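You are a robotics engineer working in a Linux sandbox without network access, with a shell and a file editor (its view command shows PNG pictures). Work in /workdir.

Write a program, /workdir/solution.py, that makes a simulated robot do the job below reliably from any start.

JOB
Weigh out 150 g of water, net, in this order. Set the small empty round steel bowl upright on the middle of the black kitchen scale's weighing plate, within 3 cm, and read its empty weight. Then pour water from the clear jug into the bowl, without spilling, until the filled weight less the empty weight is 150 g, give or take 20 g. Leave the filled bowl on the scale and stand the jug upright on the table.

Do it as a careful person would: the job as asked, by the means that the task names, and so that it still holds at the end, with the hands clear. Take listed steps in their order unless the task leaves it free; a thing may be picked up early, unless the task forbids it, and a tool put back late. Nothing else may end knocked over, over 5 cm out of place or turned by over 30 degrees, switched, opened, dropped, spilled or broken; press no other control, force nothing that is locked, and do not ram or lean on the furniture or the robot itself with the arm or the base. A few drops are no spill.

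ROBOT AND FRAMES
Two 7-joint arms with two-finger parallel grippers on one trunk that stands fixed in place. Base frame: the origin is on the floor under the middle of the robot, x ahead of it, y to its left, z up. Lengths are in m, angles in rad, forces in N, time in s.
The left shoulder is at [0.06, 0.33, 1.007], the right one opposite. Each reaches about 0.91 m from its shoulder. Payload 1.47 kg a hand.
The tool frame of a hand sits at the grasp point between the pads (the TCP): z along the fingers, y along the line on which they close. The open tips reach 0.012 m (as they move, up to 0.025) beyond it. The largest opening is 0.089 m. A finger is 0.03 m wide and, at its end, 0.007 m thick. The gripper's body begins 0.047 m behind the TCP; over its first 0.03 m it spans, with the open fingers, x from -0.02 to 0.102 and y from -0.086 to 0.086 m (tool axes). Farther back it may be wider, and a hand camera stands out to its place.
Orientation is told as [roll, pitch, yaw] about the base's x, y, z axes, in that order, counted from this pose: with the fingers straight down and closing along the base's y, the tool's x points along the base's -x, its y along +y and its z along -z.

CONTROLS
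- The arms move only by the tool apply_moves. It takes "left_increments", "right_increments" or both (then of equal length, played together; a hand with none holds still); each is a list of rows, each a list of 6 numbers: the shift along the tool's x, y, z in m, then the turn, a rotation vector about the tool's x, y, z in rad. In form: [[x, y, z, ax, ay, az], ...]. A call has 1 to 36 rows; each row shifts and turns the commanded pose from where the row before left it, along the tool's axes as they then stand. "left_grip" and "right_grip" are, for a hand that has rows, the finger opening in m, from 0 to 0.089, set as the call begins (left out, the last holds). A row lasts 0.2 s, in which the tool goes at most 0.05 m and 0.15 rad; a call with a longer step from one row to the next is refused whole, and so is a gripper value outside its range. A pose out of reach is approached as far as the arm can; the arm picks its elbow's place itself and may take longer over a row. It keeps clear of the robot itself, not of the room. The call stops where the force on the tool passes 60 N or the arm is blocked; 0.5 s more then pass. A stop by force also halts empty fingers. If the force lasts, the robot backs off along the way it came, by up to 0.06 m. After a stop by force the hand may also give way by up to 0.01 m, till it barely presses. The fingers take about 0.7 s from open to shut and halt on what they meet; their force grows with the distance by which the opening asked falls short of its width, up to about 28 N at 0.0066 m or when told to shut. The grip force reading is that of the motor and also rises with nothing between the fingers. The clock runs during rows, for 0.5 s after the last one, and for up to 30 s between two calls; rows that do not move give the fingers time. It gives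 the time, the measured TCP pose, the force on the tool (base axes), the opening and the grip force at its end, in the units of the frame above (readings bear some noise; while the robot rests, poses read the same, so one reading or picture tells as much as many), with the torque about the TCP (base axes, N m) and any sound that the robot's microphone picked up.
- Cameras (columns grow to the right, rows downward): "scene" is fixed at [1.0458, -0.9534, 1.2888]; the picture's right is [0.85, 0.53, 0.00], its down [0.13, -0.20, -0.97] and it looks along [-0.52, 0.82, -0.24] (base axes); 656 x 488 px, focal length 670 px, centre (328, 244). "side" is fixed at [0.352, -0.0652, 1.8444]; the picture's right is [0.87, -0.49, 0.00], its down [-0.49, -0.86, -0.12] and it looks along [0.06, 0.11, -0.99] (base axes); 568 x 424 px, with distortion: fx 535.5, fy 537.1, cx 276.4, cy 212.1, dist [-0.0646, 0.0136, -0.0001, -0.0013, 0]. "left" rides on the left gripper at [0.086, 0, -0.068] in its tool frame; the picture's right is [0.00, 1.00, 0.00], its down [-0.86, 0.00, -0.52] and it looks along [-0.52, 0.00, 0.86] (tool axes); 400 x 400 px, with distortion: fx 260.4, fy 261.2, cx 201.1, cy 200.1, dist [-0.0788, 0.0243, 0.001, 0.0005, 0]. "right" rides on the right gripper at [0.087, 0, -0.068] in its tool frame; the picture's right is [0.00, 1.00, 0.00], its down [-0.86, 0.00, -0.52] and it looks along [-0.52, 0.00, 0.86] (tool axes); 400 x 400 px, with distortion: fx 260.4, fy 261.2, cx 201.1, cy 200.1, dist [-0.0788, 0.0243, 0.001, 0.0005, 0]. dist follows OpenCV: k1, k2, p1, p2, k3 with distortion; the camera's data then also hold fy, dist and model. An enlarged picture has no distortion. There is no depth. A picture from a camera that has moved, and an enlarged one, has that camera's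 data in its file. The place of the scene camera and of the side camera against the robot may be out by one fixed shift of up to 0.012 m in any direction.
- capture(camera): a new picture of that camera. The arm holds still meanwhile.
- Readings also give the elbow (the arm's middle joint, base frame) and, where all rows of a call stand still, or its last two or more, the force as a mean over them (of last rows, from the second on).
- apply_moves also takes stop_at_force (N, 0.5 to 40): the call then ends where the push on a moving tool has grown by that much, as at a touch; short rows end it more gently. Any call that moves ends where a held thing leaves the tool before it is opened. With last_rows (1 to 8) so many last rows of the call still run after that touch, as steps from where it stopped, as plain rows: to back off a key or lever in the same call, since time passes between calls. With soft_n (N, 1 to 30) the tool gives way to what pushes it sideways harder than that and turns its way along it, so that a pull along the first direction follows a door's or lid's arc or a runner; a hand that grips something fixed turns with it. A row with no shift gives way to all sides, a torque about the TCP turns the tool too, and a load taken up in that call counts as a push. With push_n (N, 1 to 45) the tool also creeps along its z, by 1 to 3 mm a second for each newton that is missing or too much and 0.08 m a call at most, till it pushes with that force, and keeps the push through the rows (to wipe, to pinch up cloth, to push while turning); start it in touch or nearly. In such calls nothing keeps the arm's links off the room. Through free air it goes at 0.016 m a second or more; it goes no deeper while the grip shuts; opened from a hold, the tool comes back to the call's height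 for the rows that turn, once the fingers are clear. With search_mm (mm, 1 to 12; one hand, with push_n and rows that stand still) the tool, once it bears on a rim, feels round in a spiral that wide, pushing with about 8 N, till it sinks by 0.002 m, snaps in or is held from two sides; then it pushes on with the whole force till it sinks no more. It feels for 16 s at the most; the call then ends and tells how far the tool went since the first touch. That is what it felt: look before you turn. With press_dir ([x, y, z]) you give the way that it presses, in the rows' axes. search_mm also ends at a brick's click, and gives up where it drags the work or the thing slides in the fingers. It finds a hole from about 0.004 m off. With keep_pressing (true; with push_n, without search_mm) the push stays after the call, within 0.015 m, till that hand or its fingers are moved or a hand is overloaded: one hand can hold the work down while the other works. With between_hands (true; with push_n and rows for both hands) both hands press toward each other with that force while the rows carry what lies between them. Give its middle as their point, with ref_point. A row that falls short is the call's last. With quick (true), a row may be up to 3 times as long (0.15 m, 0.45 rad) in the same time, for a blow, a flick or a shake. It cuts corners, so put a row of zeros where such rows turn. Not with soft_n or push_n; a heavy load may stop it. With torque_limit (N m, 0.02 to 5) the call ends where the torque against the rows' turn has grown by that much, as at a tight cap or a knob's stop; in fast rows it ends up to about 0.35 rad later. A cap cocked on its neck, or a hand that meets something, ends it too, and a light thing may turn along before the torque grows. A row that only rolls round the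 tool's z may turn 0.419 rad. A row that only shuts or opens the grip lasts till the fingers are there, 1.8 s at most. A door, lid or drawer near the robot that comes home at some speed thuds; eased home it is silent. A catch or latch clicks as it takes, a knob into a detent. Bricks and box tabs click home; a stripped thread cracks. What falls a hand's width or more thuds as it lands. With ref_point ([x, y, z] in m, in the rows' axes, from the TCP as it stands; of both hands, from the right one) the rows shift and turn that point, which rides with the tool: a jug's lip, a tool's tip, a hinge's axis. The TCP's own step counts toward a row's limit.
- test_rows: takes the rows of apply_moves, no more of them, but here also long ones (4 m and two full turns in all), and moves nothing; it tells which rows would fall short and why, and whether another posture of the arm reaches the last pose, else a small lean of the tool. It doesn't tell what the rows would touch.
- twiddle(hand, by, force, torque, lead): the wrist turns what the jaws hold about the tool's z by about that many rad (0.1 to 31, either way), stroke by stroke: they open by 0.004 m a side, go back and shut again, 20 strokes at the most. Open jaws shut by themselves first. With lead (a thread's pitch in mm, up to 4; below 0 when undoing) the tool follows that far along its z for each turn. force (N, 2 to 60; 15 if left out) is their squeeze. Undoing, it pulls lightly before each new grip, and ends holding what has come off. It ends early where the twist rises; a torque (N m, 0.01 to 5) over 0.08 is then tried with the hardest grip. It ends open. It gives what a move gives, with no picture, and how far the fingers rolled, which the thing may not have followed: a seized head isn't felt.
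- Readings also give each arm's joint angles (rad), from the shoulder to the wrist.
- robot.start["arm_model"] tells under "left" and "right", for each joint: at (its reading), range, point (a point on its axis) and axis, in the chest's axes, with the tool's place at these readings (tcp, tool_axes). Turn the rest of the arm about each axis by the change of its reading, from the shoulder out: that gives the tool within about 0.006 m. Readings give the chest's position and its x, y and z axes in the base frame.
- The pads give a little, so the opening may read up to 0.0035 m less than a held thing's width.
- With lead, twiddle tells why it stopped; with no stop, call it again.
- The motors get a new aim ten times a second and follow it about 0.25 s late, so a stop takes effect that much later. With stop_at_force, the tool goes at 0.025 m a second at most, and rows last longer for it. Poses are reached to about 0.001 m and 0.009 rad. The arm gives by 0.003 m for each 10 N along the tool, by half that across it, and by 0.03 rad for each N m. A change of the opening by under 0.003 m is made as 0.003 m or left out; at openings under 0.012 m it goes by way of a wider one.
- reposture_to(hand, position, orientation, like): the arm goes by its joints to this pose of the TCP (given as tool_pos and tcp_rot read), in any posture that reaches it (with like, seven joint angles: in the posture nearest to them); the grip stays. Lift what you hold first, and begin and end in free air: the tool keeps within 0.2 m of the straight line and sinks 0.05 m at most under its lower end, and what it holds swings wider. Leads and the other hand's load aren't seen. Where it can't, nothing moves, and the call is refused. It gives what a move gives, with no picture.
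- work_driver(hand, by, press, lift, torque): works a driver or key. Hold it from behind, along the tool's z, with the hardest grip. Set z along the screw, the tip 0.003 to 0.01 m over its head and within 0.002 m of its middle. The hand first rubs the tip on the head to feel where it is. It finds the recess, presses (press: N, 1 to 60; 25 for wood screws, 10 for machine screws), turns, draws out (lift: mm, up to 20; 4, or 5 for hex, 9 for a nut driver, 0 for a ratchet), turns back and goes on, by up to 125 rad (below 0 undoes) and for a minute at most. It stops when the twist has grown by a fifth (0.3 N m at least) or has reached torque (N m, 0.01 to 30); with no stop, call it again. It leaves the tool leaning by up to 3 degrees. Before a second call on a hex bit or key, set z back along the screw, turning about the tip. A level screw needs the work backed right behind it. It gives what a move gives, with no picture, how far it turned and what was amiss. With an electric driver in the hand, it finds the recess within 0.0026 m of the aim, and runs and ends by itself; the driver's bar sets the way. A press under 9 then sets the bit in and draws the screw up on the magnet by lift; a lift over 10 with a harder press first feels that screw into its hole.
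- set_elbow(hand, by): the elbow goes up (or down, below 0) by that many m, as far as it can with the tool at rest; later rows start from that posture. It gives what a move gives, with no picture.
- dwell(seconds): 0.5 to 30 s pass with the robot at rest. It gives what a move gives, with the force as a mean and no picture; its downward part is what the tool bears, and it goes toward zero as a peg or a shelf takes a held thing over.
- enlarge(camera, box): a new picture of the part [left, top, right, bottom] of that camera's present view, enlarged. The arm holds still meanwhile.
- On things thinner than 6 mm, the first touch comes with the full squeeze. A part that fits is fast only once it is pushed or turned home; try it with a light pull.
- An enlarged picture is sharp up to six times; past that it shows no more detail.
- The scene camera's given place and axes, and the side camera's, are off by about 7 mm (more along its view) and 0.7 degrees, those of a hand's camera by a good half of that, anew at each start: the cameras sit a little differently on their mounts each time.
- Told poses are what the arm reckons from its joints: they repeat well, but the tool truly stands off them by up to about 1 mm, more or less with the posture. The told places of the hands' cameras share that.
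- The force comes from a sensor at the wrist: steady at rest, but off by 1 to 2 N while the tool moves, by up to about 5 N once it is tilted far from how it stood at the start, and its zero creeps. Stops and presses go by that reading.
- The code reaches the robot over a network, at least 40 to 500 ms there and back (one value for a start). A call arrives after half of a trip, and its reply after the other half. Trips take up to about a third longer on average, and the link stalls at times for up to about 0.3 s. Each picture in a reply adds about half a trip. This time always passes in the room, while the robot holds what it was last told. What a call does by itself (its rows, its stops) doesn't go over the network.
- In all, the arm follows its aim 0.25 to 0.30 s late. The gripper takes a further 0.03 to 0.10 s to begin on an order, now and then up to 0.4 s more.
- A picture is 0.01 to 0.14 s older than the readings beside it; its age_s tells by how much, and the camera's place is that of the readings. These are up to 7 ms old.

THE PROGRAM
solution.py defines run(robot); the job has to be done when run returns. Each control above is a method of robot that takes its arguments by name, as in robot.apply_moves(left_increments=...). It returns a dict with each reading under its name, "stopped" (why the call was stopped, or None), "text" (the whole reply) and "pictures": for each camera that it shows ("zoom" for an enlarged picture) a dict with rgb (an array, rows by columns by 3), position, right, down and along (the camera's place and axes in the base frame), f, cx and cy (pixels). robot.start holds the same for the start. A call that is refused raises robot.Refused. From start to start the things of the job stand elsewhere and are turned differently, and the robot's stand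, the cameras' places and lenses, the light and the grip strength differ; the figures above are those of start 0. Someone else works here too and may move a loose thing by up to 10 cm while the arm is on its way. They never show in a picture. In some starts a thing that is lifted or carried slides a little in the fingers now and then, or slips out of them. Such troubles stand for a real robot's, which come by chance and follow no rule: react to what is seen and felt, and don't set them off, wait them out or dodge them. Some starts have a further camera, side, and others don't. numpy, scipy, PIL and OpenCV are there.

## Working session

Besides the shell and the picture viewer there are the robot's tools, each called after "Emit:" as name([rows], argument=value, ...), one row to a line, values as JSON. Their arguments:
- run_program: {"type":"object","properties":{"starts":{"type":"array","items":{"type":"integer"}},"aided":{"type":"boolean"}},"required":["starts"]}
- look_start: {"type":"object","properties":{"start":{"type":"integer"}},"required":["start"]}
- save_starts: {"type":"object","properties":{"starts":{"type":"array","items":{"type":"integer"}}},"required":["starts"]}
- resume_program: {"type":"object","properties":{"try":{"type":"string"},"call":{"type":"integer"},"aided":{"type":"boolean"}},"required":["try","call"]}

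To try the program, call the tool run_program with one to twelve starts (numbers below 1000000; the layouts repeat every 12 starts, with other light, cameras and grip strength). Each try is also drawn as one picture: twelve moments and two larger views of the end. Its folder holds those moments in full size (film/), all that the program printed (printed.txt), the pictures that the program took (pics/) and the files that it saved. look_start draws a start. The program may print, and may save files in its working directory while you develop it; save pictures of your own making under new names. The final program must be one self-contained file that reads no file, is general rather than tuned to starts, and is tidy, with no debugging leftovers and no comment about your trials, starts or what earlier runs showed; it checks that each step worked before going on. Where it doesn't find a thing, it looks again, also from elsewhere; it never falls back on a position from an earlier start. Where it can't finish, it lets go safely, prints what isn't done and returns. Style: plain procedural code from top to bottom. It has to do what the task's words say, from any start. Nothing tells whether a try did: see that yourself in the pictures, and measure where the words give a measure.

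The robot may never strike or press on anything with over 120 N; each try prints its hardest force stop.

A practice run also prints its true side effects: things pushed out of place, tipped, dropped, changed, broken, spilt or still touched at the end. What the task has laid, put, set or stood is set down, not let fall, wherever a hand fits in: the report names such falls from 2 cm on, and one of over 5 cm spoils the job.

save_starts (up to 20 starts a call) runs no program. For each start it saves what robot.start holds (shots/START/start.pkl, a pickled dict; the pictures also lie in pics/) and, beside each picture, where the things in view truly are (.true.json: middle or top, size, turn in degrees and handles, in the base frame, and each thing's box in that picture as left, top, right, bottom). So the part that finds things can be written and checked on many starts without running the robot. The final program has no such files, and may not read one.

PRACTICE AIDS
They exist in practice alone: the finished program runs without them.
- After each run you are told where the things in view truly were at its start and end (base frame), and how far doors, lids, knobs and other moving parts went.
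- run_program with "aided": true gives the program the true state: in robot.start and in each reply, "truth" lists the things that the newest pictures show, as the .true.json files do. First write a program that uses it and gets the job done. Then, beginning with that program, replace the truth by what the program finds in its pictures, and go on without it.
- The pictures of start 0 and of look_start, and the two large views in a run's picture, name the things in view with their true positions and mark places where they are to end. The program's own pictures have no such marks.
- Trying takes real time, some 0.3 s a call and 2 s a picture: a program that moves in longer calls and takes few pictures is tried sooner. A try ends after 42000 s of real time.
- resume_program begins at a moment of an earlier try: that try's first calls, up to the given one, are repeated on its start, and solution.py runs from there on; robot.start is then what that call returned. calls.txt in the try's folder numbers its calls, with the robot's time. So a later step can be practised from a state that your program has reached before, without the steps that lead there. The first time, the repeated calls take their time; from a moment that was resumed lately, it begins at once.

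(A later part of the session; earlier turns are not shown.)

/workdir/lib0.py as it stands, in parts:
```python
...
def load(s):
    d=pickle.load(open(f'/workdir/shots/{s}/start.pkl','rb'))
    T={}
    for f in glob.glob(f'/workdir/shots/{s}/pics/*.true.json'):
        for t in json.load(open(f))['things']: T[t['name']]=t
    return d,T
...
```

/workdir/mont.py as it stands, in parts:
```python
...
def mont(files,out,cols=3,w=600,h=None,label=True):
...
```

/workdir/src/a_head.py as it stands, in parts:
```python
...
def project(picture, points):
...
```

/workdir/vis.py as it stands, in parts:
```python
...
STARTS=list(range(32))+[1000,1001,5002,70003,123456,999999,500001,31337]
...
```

```bash
cd /workdir && cat src/y_aid.py && cat src/z_log.py && cat vis.py && cat lg.sh
```

```text
_n=[0]
def confirm(robot,thing,cameras):
    for c in cameras:
        p=close_up(robot,c,point_on(places[thing],BALLS[thing][0]),BALLS[thing][1])
        if p:
            _n[0]+=1; pickle.dump((thing,c,p,true_place(thing),{h:(pose_in(state,h),state[h+'_finger_gap']) for h in SIDE}),open('view_%02d_%s_%s.pkl'%(_n[0],thing,c),'wb'))
    old=places[thing]; new=true_place(thing)
    if apart(old,new)>.02: print('MOVED',thing,old,new); return False
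    places[thing]=new
    return True
def survey(robot):
    for h in ('right','left'): stand_by(robot,h)
    first=not places
    if first:
        pickle.dump(({c:robot.capture(camera=c)['pictures'][c] for c in('left','right','scene')},{n:true_place(n) for n in BALLS}),open('survey.pkl','wb'))
    robot.capture(camera='scene')
    for n in BALLS:
        places[n]=true_place(n)
        if not first: confirm(robot,n,['left','right','scene'])
    robot.capture(camera='scene')


# ======== DEV ONLY
import pickle, time
_log=open('log.txt','w'); TRUE={}
def LOG(*a): print(*a,file=_log,flush=True)
def true_place(n):
    t=TRUE[{'bowl':'steel bowl','jug':'drinking water jug','scale':'portion scale pan'}[n]]
    if n=='bowl': return np.array([*t['centre'][:2],t['foot_top_z'][0],0,1])
    if n=='scale': return np.array([*t['top'][:2],t['top'][2]-.018,t['yaw']*DEG,1])
    a=t['yaw']*DEG+np.pi
    return np.array([t['centre'][0]+.0125*np.cos(a),t['centre'][1]+.0125*np.sin(a),t['foot_top_z'][0],a,1])
class Spy:
    def __init__(s,r): s.r=r; s.start=r.start; s.Refused=r.Refused; s.see(r.start); s.elb=0; s.t={}; s.text=''
    def see(s,r):
        out=''
        for t in r.get('truth',[]):
            o=TRUE.get(t['name']); TRUE[t['name']]=t; k='centre' if 'centre' in t else 'top'
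            if o and t['name'] in('steel bowl','drinking water jug','portion scale pan') and (np.abs(np.subtract(o[k],t[k])).max()>.0015 or o.get('tilt')!=t.get('tilt')):
                out+=f" <{t['name'][-4:]} {t[k]} foot {t.get('foot_top_z',[0])[0]} yaw {t['yaw']} tilt {t.get('tilt')}>"
        return out
    def __getattr__(s,n):
        def f(**kw):
            t0=time.time(); r=getattr(s.r,n)(**kw); s.t[n]=s.t.get(n,0)+time.time()-t0; out=s.see(r)
            if n in('apply_moves','reposture_to'):
                s.text=r['text']; h=kw['hand'] if 'hand' in kw else 'left' if 'left_increments' in kw else 'right'; s.elb=max(s.elb,r['left_elbow'][1])
                extra=[l[:90] for l in r['text'].split('\n') if not l.startswith(('clock','left_','right_','chest')) and 'allow a turn' not in l]
                LOG(h[0].upper() if 'hand' in kw else h[0],r['clock'],np.round(r[h+'_tool_pos'],3).tolist(),'F',r[h+'_ft_force'],'gap',r[h+'_finger_gap'],'q',np.round(r[h+'_joint angles'],1).tolist(),'e%.2f'%r[h+'_elbow'][1],'%.0fs'%(time.time()-t0),extra or '',out)
            elif out: LOG(n,out)
            return r
        return f
_run=run
def run(robot):
    t=time.time(); s=Spy(robot)
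    _run(s); print('real %.0f s, elbow %.2f'%(time.time()-t,s.elb),{k:round(v) for k,v in s.t.items()},[l for l in s.text.split('\n') if 'so far' in l])
import numpy as np, cv2, time
from scipy import ndimage
from lib0 import load, project, loadpic
DEG=np.pi/180; UP=np.array([0,0,1.])
def outline(corners,step=.008):
    corners=np.array(corners,float); out=[]
    for a,b in zip(corners,corners[1:]):
        pts=np.linspace(a,b,max(1,round(np.linalg.norm(b-a)/step))+1); out+=zip(pts,pts[1:])
    return out
def ring(r,z,a0=0,a1=360):
    return outline([(r*np.cos(a),r*np.sin(a),z) for a in np.arange(a0,a1+1,10)*DEG])
def pair(corners):
    return outline(corners)+outline(np.array(corners)*[1,-1,1])
def box(x,y0,y1,z,step):
    return outline([(-x,y0,z),(x,y0,z),(x,y1,z),(-x,y1,z),(-x,y0,z)],step)
BOWL=np.array(ring(.09,.074)+ring(.076,.079))
JUG=np.array(ring(.06,.145)+ring(.05,.002)+pair([(0,.05,0),(0,.06,.145)]))
SCALE=np.array(box(.085,-.128,.092,.016,.018)+box(.03,-.117,-.093,.018,.008))
def edges(p,sig=.8,k=3):
    g=cv2.GaussianBlur(p['rgb'].astype(np.float32).mean(2),(0,0),sig)
    gy,gx=np.gradient(g); z=(gx+1j*gy)**2; m=np.abs(z)
    z=z/(m+max(k*k*np.median(m),.3))
    return np.dstack([z.real,z.imag]).astype(np.float32)
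def place(model,P,p,facing):
    P=np.atleast_2d(P); yaw=np.arctan2(P[:,1]-p['position'][1],P[:,0]-p['position'][0]) if facing else P[:,3]
    w=(model[...,0]+1j*model[...,1])*(P[:,4]*np.exp(1j*yaw))[:,None,None]
    return np.stack([w.real,w.imag,model[...,2]*P[:,4,None,None]],-1)+P[:,None,None,:3]
def score(model,P,p,E,facing):
    out=[]
    for Q in np.array_split(P,len(P)//2000+1):
        uv=project(p,place(model,Q,p,facing)); t=(uv[:,:,1]-uv[:,:,0])@[1,1j]; t=(t/np.abs(t))**2
        z=cv2.remap(E,uv.mean(2).astype(np.float32),None,cv2.INTER_LINEAR)
        out.append(-(z[...,0]*t.real+z[...,1]*t.imag).mean(1))
    return np.concatenate(out)
def true(T):
    z0=T['steel bowl']['foot_top_z'][0]; J=T['drinking water jug']; a=J['yaw']*DEG+np.pi; S=T['portion scale pan']
    return {'bowl':np.array([*T['steel bowl']['centre'][:2],z0,0,1]),'jug':np.array([J['centre'][0]+.0125*np.cos(a),J['centre'][1]+.0125*np.sin(a),z0,a,1]),'scale':np.array([*S['top'][:2],z0,S['yaw']*DEG,1])}
def draw(p,model,P,facing,im=None,k=2,col=(0,0,255)):
    if im is None: im=cv2.resize(p['rgb'][...,::-1],None,fx=k,fy=k,interpolation=cv2.INTER_CUBIC)
    for a,b in (project(p,place(model,P,p,facing))[0]+.5)*k-.5:
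        a,b=a*.7+b*.3,a*.3+b*.7
        cv2.line(im,tuple((a*16).astype(int)),tuple((b*16).astype(int)),col,1,cv2.LINE_AA,4)
    return im
STARTS=list(range(32))+[1000,1001,5002,70003,123456,999999,500001,31337]
if __name__=='__main__':
  for s in STARTS:
    d,T=load(s); T=true(T); t0=time.time(); line=''
    for name,model,facing,yaws in (('bowl',BOWL,1,[0]),('jug',JUG,1,[0]),('scale',SCALE,0,np.arange(-8,9,8)*DEG)):
        G=np.stack(np.meshgrid(np.arange(.28,.82,.005),np.arange(-.42,.42,.005),[.82],yaws,[1],indexing='ij'),-1)[:,:,0,:,0]
        tot=0; per=[]
        for cam,tol in (('left',3),('right',3),('scene',9)):
            p=d['pictures'][cam]; E=cv2.GaussianBlur(edges(p),(0,0),1)
            sc=score(model,G.reshape(-1,5),p,E,facing).reshape(G.shape[:3])
            sc=ndimage.maximum_filter(sc,(tol,tol,1)); per.append(sc); tot=tot+sc
        dist=np.linalg.norm(G[...,:2]-T[name][:2],axis=-1)
        if name=='jug': tot[np.linalg.norm(G[...,:2]-T['bowl'][:2],axis=-1)<.14]=0
        i=np.unravel_index(np.where(dist<.02,tot,-1).argmax(),tot.shape); j=np.unravel_index(np.where(dist>.03,tot,-1).argmax(),tot.shape)
        line+=f" | {name} {dist[i]*1000:3.0f} {tot[i]:.2f} ({' '.join('%.2f'%x[i] for x in per)}) vs {tot[j]:.2f} @{dist[j]*1000:3.0f}"
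    print(s,line,'%.1f'%(time.time()-t0),flush=True)
#!/bin/bash
grep -v '^display' $1/log.txt | sed -E "s/\['stopped in row [0-9]+ \((left|right) hand\): the force on the tool changed[^]]*\]/TOUCH/; s/'hardest press of base, trunk or arm so far: ([0-9]+) N', 'stops so far: ([0-9]+)'/PRESS\1-\2/; s/, /,/g; s/([[ ,-])0\./\1./g; s/ +/ /g"
```

```bash
cd /workdir && cat exp7.py | tail -40; for s in 12 13 20 23; do echo == $s; ./lg.sh runs/014_start$s; done; grep -l REFUSED runs/014*/log.txt; ls runs/014_start12
```

```text
def run(robot):
    state.update(robot.start)
    survey(robot); survey(robot)
    way = route(places["bowl"][:2], places["scale"][:2], posts("jug"), posts("bowl"))
    hand, holds = plan_bowl(way)
    pose = rim_pose(places["bowl"], *holds[0])
    travel(robot, hand, shifted(pose, up=.1)); confirm(robot, "bowl", [hand])
    move(robot, hand, shifted(pose, back=.055)); confirm(robot, "bowl", [hand])
    stand_by(robot,hand); robot.capture(camera='scene'); places['bowl']=true_place('bowl')
    jug=places['jug']=true_place('jug')
    hold = min(FROM_ABOVE, key=lambda hold: abs(wrist_turn("left", jug_pose(hold, jug[:3], jug[3]))))
    travel(robot, "left", jug_pose(hold, point_on(jug, (-.012, 0, .1)), jug[3])); confirm(robot, "jug", ["left"])
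    move(robot, "left", jug_pose(hold, point_on(jug, (-.012, 0, .055)), jug[3])); confirm(robot, "jug", ["left"])
== 12
R 5.4 [.35,-.39,1.2] F [.1,-.5,-.2] gap .0889 q [-.6,-.6,.1,1.9,.4,1.8,1.6] e-.26 6s 
L 6.7 [.339,.17,1.19] F [.0,.0,.0] gap .0889 q [.8,-.4,-.2,1.8,-.1,1.8,-2.5] e0.39 2s 
plan right [[210.0,-90.0,.0],[240.0,-90.0,.0]] .16 [[.562,-.163],[.612,.087],[.582,.127]]
R 16.3 [.483,-.209,1.05] F [-.2,-.2,-.3] gap .0889 q [-.3,-.4,.5,2.2,.3,1.0,1.1] e-.29 4s 
r 17.9 [.483,-.209,1.0] F [-.3,-.3,-.1] gap .0889 q [-.3,-.3,.5,2.3,.3,.9,1.1] e-.29 2s 
r 20.6 [.471,-.215,.953] F [-.3,-.6,-.3] gap .0889 q [-.3,-.3,.5,2.5,.4,.8,1.0] e-.29 3s 
r 23.0 [.471,-.215,1.05] F [.0,-.3,.0] gap .0889 q [-.3,-.4,.5,2.2,.3,1.0,1.1] e-.29 2s 
R 24.7 [.35,-.39,1.2] F [.2,-.6,-.1] gap .0889 q [-.6,-.6,.0,2.0,.4,1.8,1.6] e-.26 2s 
L 29.2 [.445,.1,1.05] F [-.1,.1,.5] gap .0889 q [.4,.0,.1,1.8,.0,1.5,.3] e0.30 5s 
l 31.3 [.444,.1,1.004] F [-.3,.1,.7] gap .0889 q [.4,.0,.1,1.9,.0,1.4,.3] e0.30 2s 
== 13
R 5.5 [.35,-.39,1.2] F [.8,.2,.4] gap .0888 q [-.6,-.6,.1,1.9,.4,1.8,1.6] e-.26 7s 
L 6.9 [.34,.17,1.19] F [.1,.1,.2] gap .0888 q [.8,-.4,-.2,1.8,-.1,1.8,-2.5] e0.39 2s 
plan left [[120.0,90.0,.0],[120.0,90.0,.0]] .07 [[.637,-.142],[.657,-.012],[.681,.15]]
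L 20.6 [.591,-.063,1.05] F [.3,.1,-.1] gap .0888 q [.5,.5,.1,1.3,.1,1.2,1.1] e0.23 7s 
l 22.5 [.592,-.063,.987] F [.4,-.2,.0] gap .0888 q [.5,.5,.1,1.4,.1,1.0,1.1] e0.23 2s 
l 24.5 [.584,-.051,.942] F [.3,-.1,.0] gap .0888 q [.5,.5,.1,1.6,.1,.9,1.1] e0.24 2s 
l 27.1 [.585,-.051,1.05] F [.3,.0,-.3] gap .0888 q [.5,.4,.1,1.3,.1,1.2,1.1] e0.24 3s 
L 32.2 [.34,.17,1.19] F [.4,.0,.1] gap .0888 q [.8,-.4,-.2,1.8,-.1,1.8,-2.5] e0.39 6s 
L 36.1 [.432,-.026,1.05] F [.0,-.1,.5] gap .0888 q [.7,.2,.1,1.5,-.1,1.6,-.4] e0.25 4s 
l 37.6 [.432,-.026,1.037] F [-.1,.0,.4] gap .0888 q [.7,.2,.1,1.5,-.1,1.5,-.4] e0.25 2s 
l 39.7 [.433,-.026,.991] F [-.3,-.1,.1] gap .0888 q [.7,.2,.1,1.6,-.1,1.4,-.4] e0.25 2s 
== 20
R 5.5 [.35,-.39,1.2] F [-.1,.0,-.2] gap .0889 q [-.6,-.6,.1,1.9,.4,1.8,1.6] e-.26 6s 
L 6.7 [.34,.17,1.19] F [-.1,.0,.3] gap .0889 q [.7,-.4,-.2,1.8,-.1,1.8,-2.5] e0.39 2s 
plan left [[210.0,-90.0,.0],[240.0,-90.0,.0]] .32 [[.522,-.128],[.692,.062],[.648,.18]]
L 18.5 [.443,-.174,1.05] F [-.4,.3,.2] gap .0889 q [1.2,.6,-.2,1.0,-.1,1.5,-.1] e0.14 5s 
l 20.3 [.443,-.173,.989] F [-.3,.1,.5] gap .0889 q [1.2,.6,-.2,1.2,-.1,1.3,-.0] e0.15 2s 
l 22.4 [.431,-.181,.941] F [-.4,.0,.5] gap .0889 q [1.2,.6,-.2,1.3,-.2,1.2,.0] e0.14 3s <bowl [.583,-.094,.853] foot .812 yaw -17.0 tilt 0>
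l 24.8 [.431,-.181,1.05] F [-.4,.2,.1] gap .0889 q [1.2,.6,-.2,1.0,-.2,1.5,-.0] e0.14 5s 
L 28.6 [.34,.17,1.19] F [-.2,-.2,.5] gap .0889 q [.7,-.4,-.2,1.8,-.1,1.8,-2.5] e0.39 11s 
L 32.0 [.487,.068,1.05] F [-.2,.1,.3] gap .0889 q [.6,.2,-.0,1.6,-.1,1.5,-.8] e0.27 8s 
l 33.4 [.486,.068,1.037] F [-.1,.2,.2] gap .0889 q [.6,.1,-.0,1.6,-.1,1.4,-.8] e0.28 3s 
l 35.4 [.487,.068,.992] F [-.2,-.1,.4] gap .0889 q [.6,.2,-.0,1.8,-.1,1.3,-.8] e0.27 4s 
== 23
R 5.3 [.35,-.39,1.2] F [.3,.1,-.3] gap .0888 q [-.6,-.6,.1,1.9,.4,1.8,1.6] e-.26 7s 
L 6.5 [.34,.17,1.19] F [.3,.2,-.3] gap .0888 q [.8,-.4,-.2,1.8,-.1,1.8,-2.5] e0.39 2s 
plan left [[210.0,-90.0,18.0],[270.0,-90.0,18.0]] .6 [[.649,-.062],[.693,.158],[.643,.272]]
L 13.1 [.57,-.108,1.05] F [-.1,.1,-.2] gap .0888 q [.5,.4,.4,1.4,-.4,1.0,-.2] e0.24 5s 
l 14.5 [.571,-.107,.998] F [.1,.1,.1] gap .0888 q [.4,.4,.4,1.5,-.4,.8,-.1] e0.24 2s 
l 16.1 [.549,-.099,.948] F [.0,.3,.2] gap .0888 q [.4,.4,.4,1.7,-.4,.7,-.0] e0.24 2s 
l 18.1 [.549,-.1,1.051] F [.4,.1,-.2] gap .0888 q [.4,.3,.4,1.5,-.4,1.0,-.1] e0.25 2s 
L 21.6 [.34,.17,1.19] F [.3,.0,-.4] gap .0888 q [.7,-.4,-.1,1.8,-.1,1.8,-2.6] e0.39 4s 
L 24.2 [.462,.222,1.05] F [.2,-.2,-.2] gap .0888 q [.1,-.3,.1,2.1,.2,1.3,-1.2] e0.33 3s 
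l 25.7 [.462,.221,1.002] F [.4,.0,-.2] gap .0888 q [.1,-.2,.1,2.2,.2,1.1,-1.3] e0.33 2s 
calls.txt
film
film.png
log.txt
pics
printed.txt
solution.py
survey.pkl
view_01_bowl_left.pkl
view_02_bowl_right.pkl
view_03_bowl_scene.pkl
view_04_jug_left.pkl
view_05_jug_right.pkl
view_06_jug_scene.pkl
view_07_scale_left.pkl
view_08_scale_right.pkl
view_09_scale_scene.pkl
view_10_bowl_right.pkl
view_11_bowl_right.pkl
view_12_jug_left.pkl
view_13_jug_left.pkl
```

```bash
cd /workdir && cat lib0.py mont.py; ls runs/013_start0; cat runs/014_start*/printed.txt | cut -c1-200
```

```text
import pickle, json, glob, numpy as np
def load(s):
    d=pickle.load(open(f'/workdir/shots/{s}/start.pkl','rb'))
    T={}
    for f in glob.glob(f'/workdir/shots/{s}/pics/*.true.json'):
        for t in json.load(open(f))['things']: T[t['name']]=t
    return d,T
import cv2
def project(p,X):
    d=np.asarray(X,float)-p['position']; z=d@p['along']
    x=(d@p['right'])/z; y=(d@p['down'])/z
    if 'dist' in p:
        k1,k2,p1,p2,k3=p['dist']; r2=x*x+y*y; g=1+k1*r2+k2*r2*r2+k3*r2**3
        x,y=x*g+2*p1*x*y+p2*(r2+2*x*x), y*g+p1*(r2+2*y*y)+2*p2*x*y
    return np.stack([p['cx']+p['f']*x,p['cy']+p.get('fy',p['f'])*y],-1)
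def ray(p,u,v):
    if 'dist' in p:
        K=np.array([[p['f'],0,p['cx']],[0,p['fy'],p['cy']],[0,0,1]])
        x,y=cv2.undistortPoints(np.array([[[u,v]]],float),K,np.array(p['dist'],float))[0,0]
    else: x,y=(u-p['cx'])/p['f'],(v-p['cy'])/p['f']
    return p['along']+x*p['right']+y*p['down']
def onz(p,u,v,z):
    d=ray(p,u,v); return p['position']+d*(z-p['position'][2])/d[2]
def ortho(p,z,x0,x1,y0,y1,res):
    xs=np.arange(x1,x0,-res); ys=np.arange(y1,y0,-res)
    X,Y=np.meshgrid(xs,ys,indexing='ij')
    uv=project(p,np.stack([X,Y,np.full_like(X,z)],-1)).astype(np.float32)
    return cv2.remap(p['rgb'],uv[...,0],uv[...,1],cv2.INTER_LINEAR)
def loadpic(f):
    p=json.load(open(f[:-4]+'.json'))
    p={k:(np.array(v) if isinstance(v,list) else v) for k,v in p.items()}
    p['rgb']=cv2.imread(f)[...,::-1].copy(); return p
import sys, cv2, numpy as np, glob
def mont(files,out,cols=3,w=600,h=None,label=True):
    ims=[]
    for f in files:
        im=cv2.imread(f) if isinstance(f,str) else f
        if h is None: h=int(w*im.shape[0]/im.shape[1])
        s=min(w/im.shape[1],h/im.shape[0])
        im=cv2.resize(im,None,fx=s,fy=s,interpolation=cv2.INTER_AREA if s<1 else cv2.INTER_CUBIC)
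        o=np.zeros((h,w,3),np.uint8); o[:min(h,im.shape[0]),:min(w,im.shape[1])]=im[:h,:w]
        if label and isinstance(f,str): cv2.putText(o,f.split('/')[-1][:-4],(4,16),0,0.5,(0,255,255),1)
        ims.append(o)
    while len(ims)%cols: ims.append(np.zeros_like(ims[0]))
    cv2.imwrite(out,np.vstack([np.hstack(ims[i:i+cols]) for i in range(0,len(ims),cols)]))
if __name__=='__main__':
    mont(sys.argv[4:],sys.argv[1],int(sys.argv[2]),int(sys.argv[3]))
calls.txt
film
film.png
log.txt
pics
printed.txt
solution.py
survey.pkl
view_01_bowl_left.pkl
view_02_bowl_right.pkl
view_03_bowl_scene.pkl
view_04_jug_left.pkl
view_05_jug_right.pkl
view_06_jug_scene.pkl
view_07_scale_left.pkl
view_08_scale_right.pkl
view_09_scale_scene.pkl
view_10_bowl_right.pkl
view_11_bowl_left.pkl
view_12_bowl_right.pkl
view_13_bowl_scene.pkl
view_14_jug_left.pkl
view_15_jug_right.pkl
view_16_jug_scene.pkl
view_17_scale_left.pkl
view_18_scale_right.pkl
view_19_scale_scene.pkl
view_20_bowl_right.pkl
view_21_scale_left.pkl
view_22_scale_right.pkl
view_23_scale_scene.pkl
view_24_bowl_left.pkl
view_25_bowl_right.pkl
view_26_bowl_scene.pkl
view_27_jug_left.pkl
view_28_jug_right.pkl
view_29_jug_scene.pkl
view_30_scale_left.pkl
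view_31_scale_right.pkl
view_32_scale_scene.pkl
view_33_jug_left.pkl
view_34_jug_left.pkl
view_35_jug_right.pkl
view_36_jug_scene.pkl
real 46 s, elbow 0.40 {'reposture_to': 19, 'capture': 7, 'enlarge': 10, 'apply_moves': 9} []
real 57 s, elbow 0.42 {'reposture_to': 25, 'capture': 8, 'enlarge': 11, 'apply_moves': 11} []
real 45 s, elbow 0.39 {'reposture_to': 18, 'capture': 6, 'enlarge': 10, 'apply_moves': 9} []
real 49 s, elbow 0.39 {'reposture_to': 21, 'capture': 7, 'enlarge': 9, 'apply_moves': 11} []
real 58 s, elbow 0.40 {'reposture_to': 24, 'capture': 9, 'enlarge': 14, 'apply_moves': 9} []
real 54 s, elbow 0.42 {'reposture_to': 22, 'capture': 8, 'enlarge': 12, 'apply_moves': 11} []
real 56 s, elbow 0.39 {'reposture_to': 22, 'capture': 10, 'enlarge': 14, 'apply_moves': 9} []
MOVED bowl [ 0.522 -0.128  0.812  0.     1.   ] [ 0.583 -0.094  0.812  0.     1.   ]
real 72 s, elbow 0.39 {'reposture_to': 33, 'capture': 8, 'enlarge': 13, 'apply_moves': 18} []
real 49 s, elbow 0.39 {'reposture_to': 21, 'capture': 7, 'enlarge': 10, 'apply_moves': 9} []
real 45 s, elbow 0.39 {'reposture_to': 19, 'capture': 6, 'enlarge': 9, 'apply_moves': 10} []
real 41 s, elbow 0.42 {'reposture_to': 21, 'capture': 4, 'enlarge': 7, 'apply_moves': 8} []
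real 52 s, elbow 0.39 {'reposture_to': 19, 'capture': 9, 'enlarge': 13, 'apply_moves': 10} []
```

```bash
cd /workdir && cat > t.py <<'E'
import pickle,glob,cv2,numpy as np
from vis import *
from mont import mont
ims=[]
for s in (12,13,20,23):
    for f in sorted(glob.glob(f'runs/014_start{s}/view_*jug*.pkl')):
        th,c,p,T,H=pickle.load(open(f,'rb'))
        if c=='scene': continue
        ims.append(p['rgb'][...,::-1].copy()); print(f,p['rgb'].shape,round(p['f']))
mont(ims[:16],'v/a.png',4,480,480)
E
python3 t.py
```

```text
runs/014_start12/view_04_jug_left.pkl (400, 400, 3) 506
runs/014_start12/view_05_jug_right.pkl (400, 400, 3) 888
runs/014_start12/view_12_jug_left.pkl (400, 400, 3) 380
runs/014_start12/view_13_jug_left.pkl (400, 400, 3) 324
runs/014_start13/view_04_jug_left.pkl (400, 400, 3) 549
runs/014_start13/view_05_jug_right.pkl (400, 400, 3) 872
runs/014_start13/view_12_jug_left.pkl (400, 400, 3) 380
runs/014_start13/view_13_jug_left.pkl (400, 400, 3) 324
runs/014_start20/view_04_jug_left.pkl (400, 400, 3) 618
runs/014_start20/view_05_jug_right.pkl (400, 400, 3) 1015
runs/014_start20/view_12_jug_left.pkl (400, 400, 3) 379
runs/014_start20/view_13_jug_left.pkl (400, 400, 3) 324
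runs/014_start23/view_04_jug_left.pkl (400, 400, 3) 609
runs/014_start23/view_05_jug_right.pkl (400, 400, 3) 996
runs/014_start23/view_12_jug_left.pkl (400, 400, 3) 283
runs/014_start23/view_13_jug_left.pkl (400, 400, 3) 244
```

View /workdir/v/a.png

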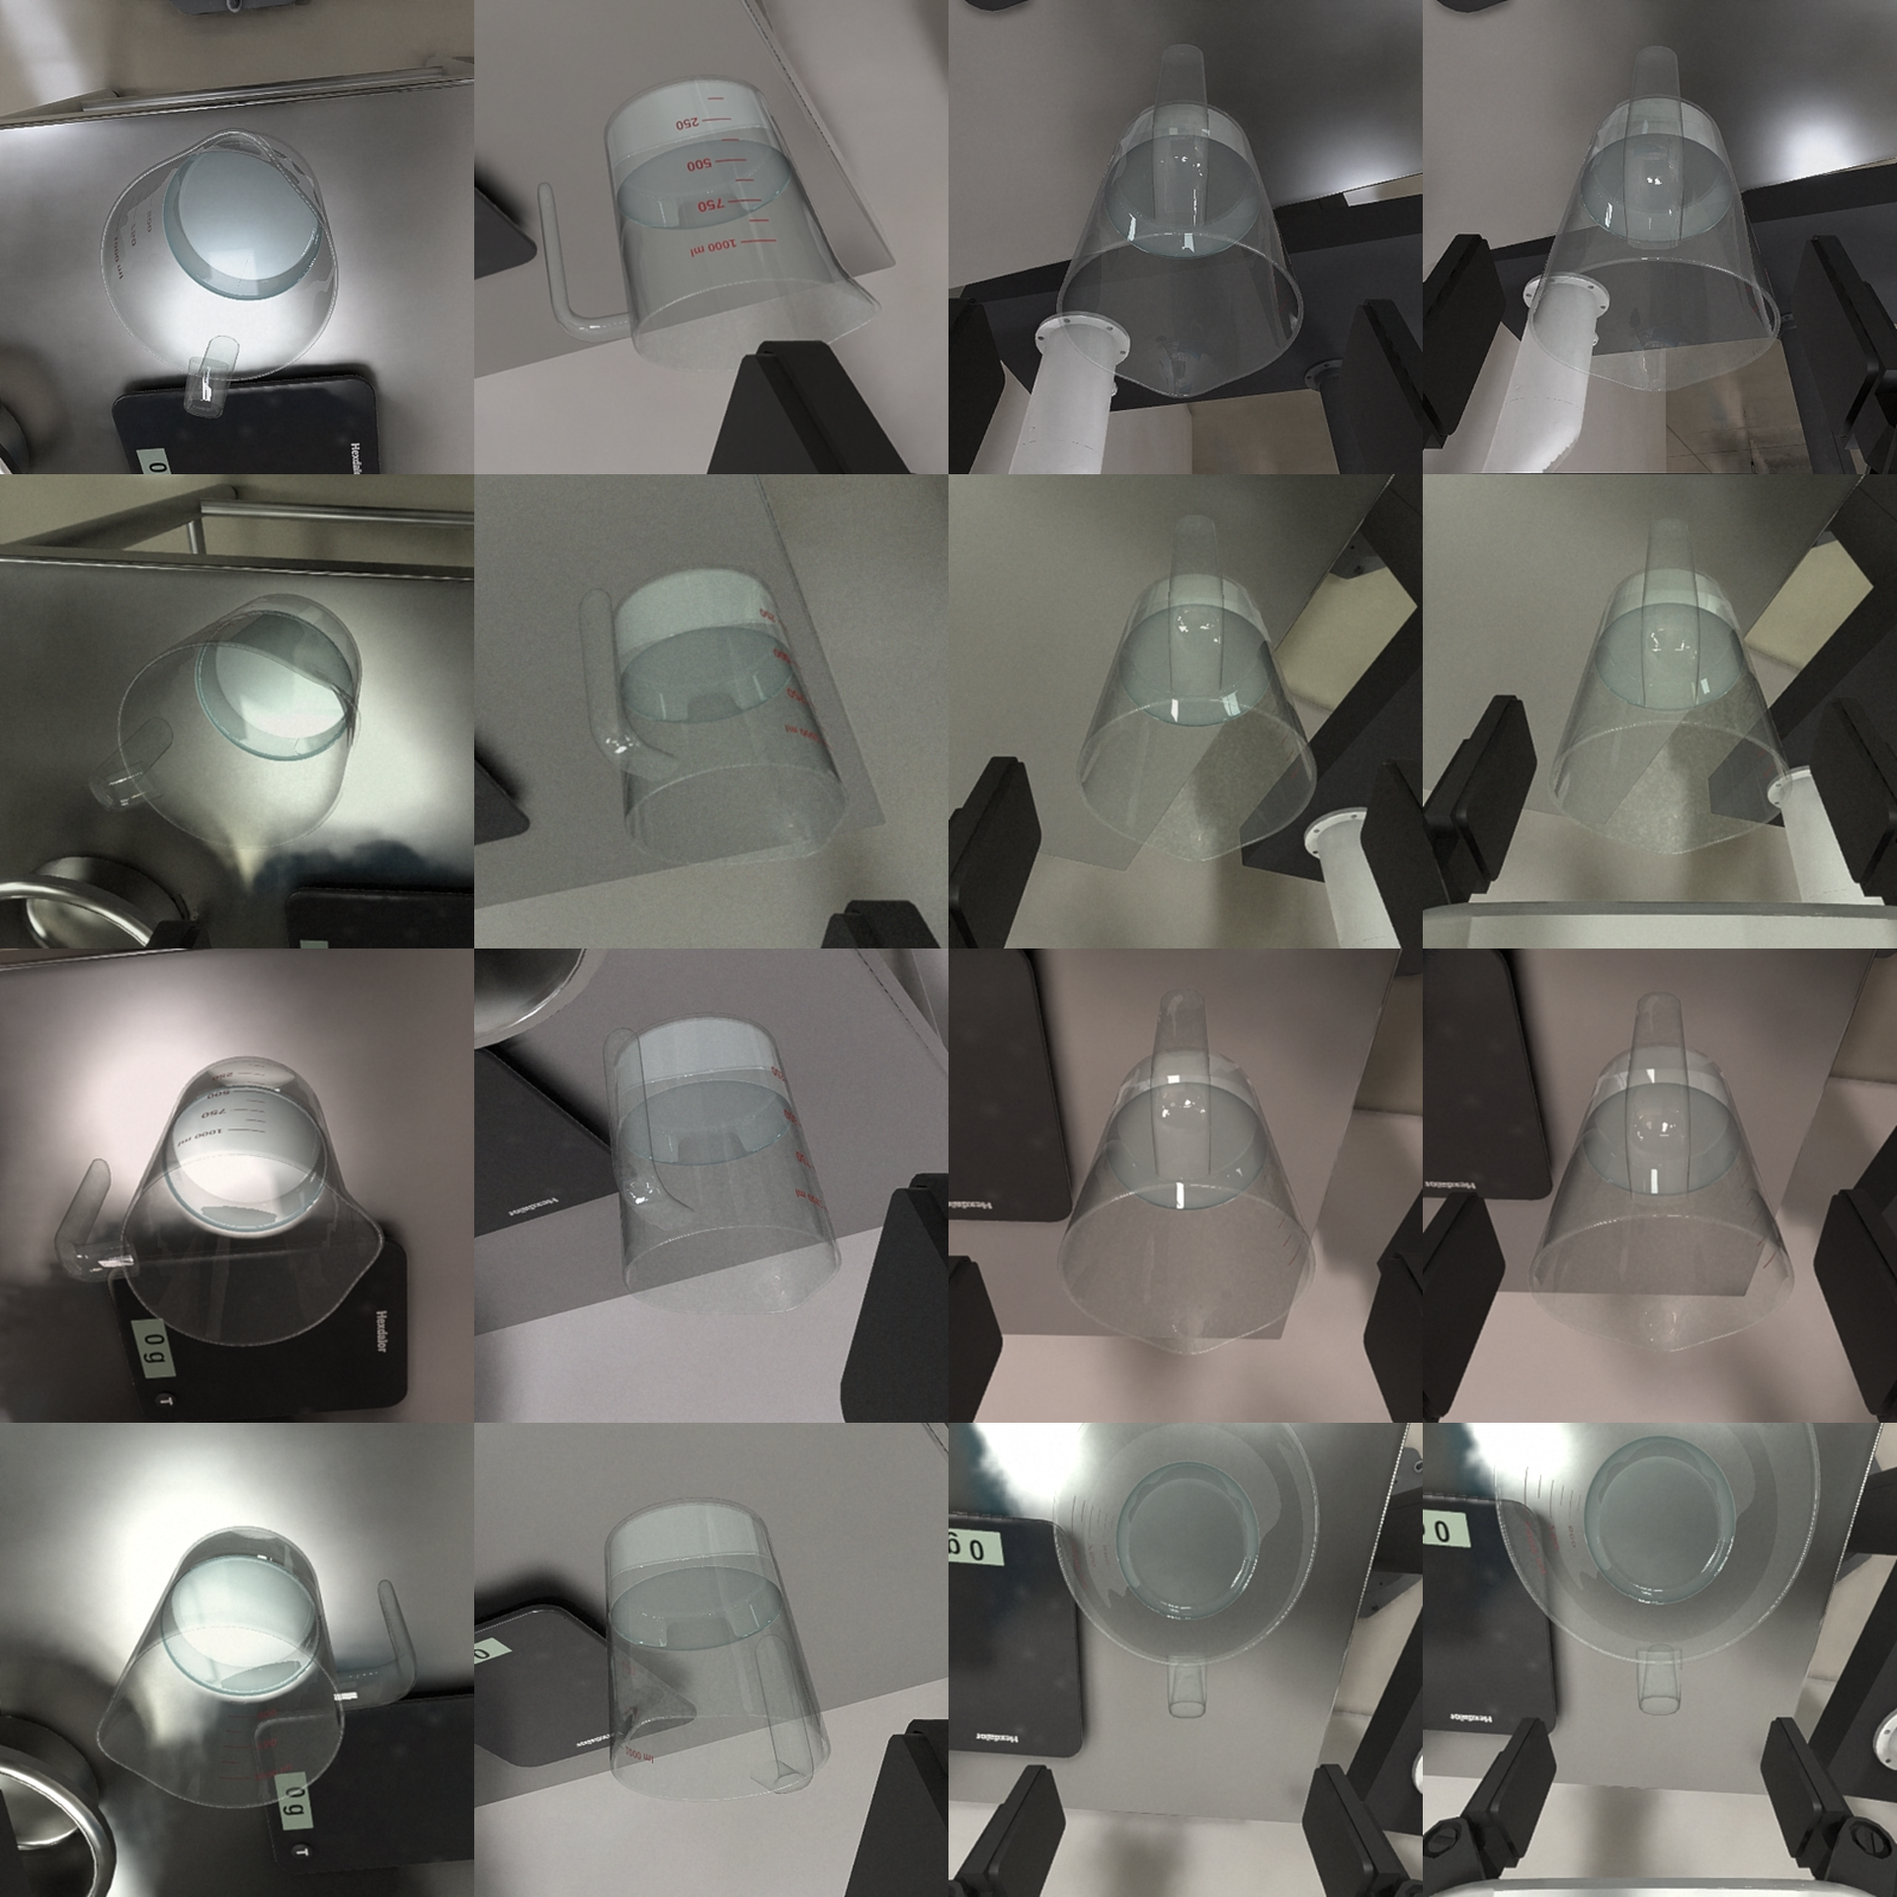

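```bash
cd /workdir && cat > t.py <<'E'
import pickle,glob,cv2,numpy as np,json
from vis import *
from mont import mont
from scipy.spatial.transform import Rotation as R
S={}
for s in STARTS:
    d,T=load(s)
    for n in ('steel bowl','drinking water jug','portion scale pan','portion scale'):
        if n in T: S.setdefault(n,set()).add(str(T[n].get('size')))
print(S)
def rect(p,T,f,u0,u1,v0,v1,res=.00025):
    U,V=np.meshgrid(np.arange(u0,u1,res),np.arange(v1,v0,-res))
    X=T[:3]+f(U,V)@R.from_euler('z',T[3]).as_matrix().T
    im=cv2.remap(p['rgb'][...,::-1],project(p,X).astype(np.float32),None,cv2.INTER_CUBIC)
    im=cv2.addWeighted(im,3,cv2.GaussianBlur(im,(0,0),12),-2,0)
    for u in np.arange(-.12,.12,.02):
        for v in np.arange(-.16,.17,.02): cv2.circle(im,(round((u-u0)/res),round((v1-v)/res)),2,(0,255,255) if abs(u)<1e-6 or abs(v)<1e-6 else (0,0,255),-1)
    return im
ims=[]
for f in ('014_start12/view_04_jug_left','014_start20/view_04_jug_left'):
    th,c,p,T,H=pickle.load(open(f'runs/{f}.pkl','rb'))
    ims.append(rect(p,T,lambda U,V:np.dstack([U,V,0*U+.145]),-.12,.1,-.08,.08))
for f in ('014_start12/view_05_jug_right','014_start23/view_04_jug_left'):
    th,c,p,T,H=pickle.load(open(f'runs/{f}.pkl','rb'))
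    ims.append(rect(p,T,lambda U,V:np.dstack([U,0*V,V]),-.12,.1,0,.16))
mont(ims,'v/a.png',2,880,640)
E
python3 t.py
```

```text
{'steel bowl': {'[0.18, 0.18, 0.081]'}, 'drinking water jug': {'[0.173, 0.12, 0.145]'}, 'portion scale pan': {'[0.146, 0.14]'}, 'portion scale': {'[0.17, 0.22, 0.018]'}}
```

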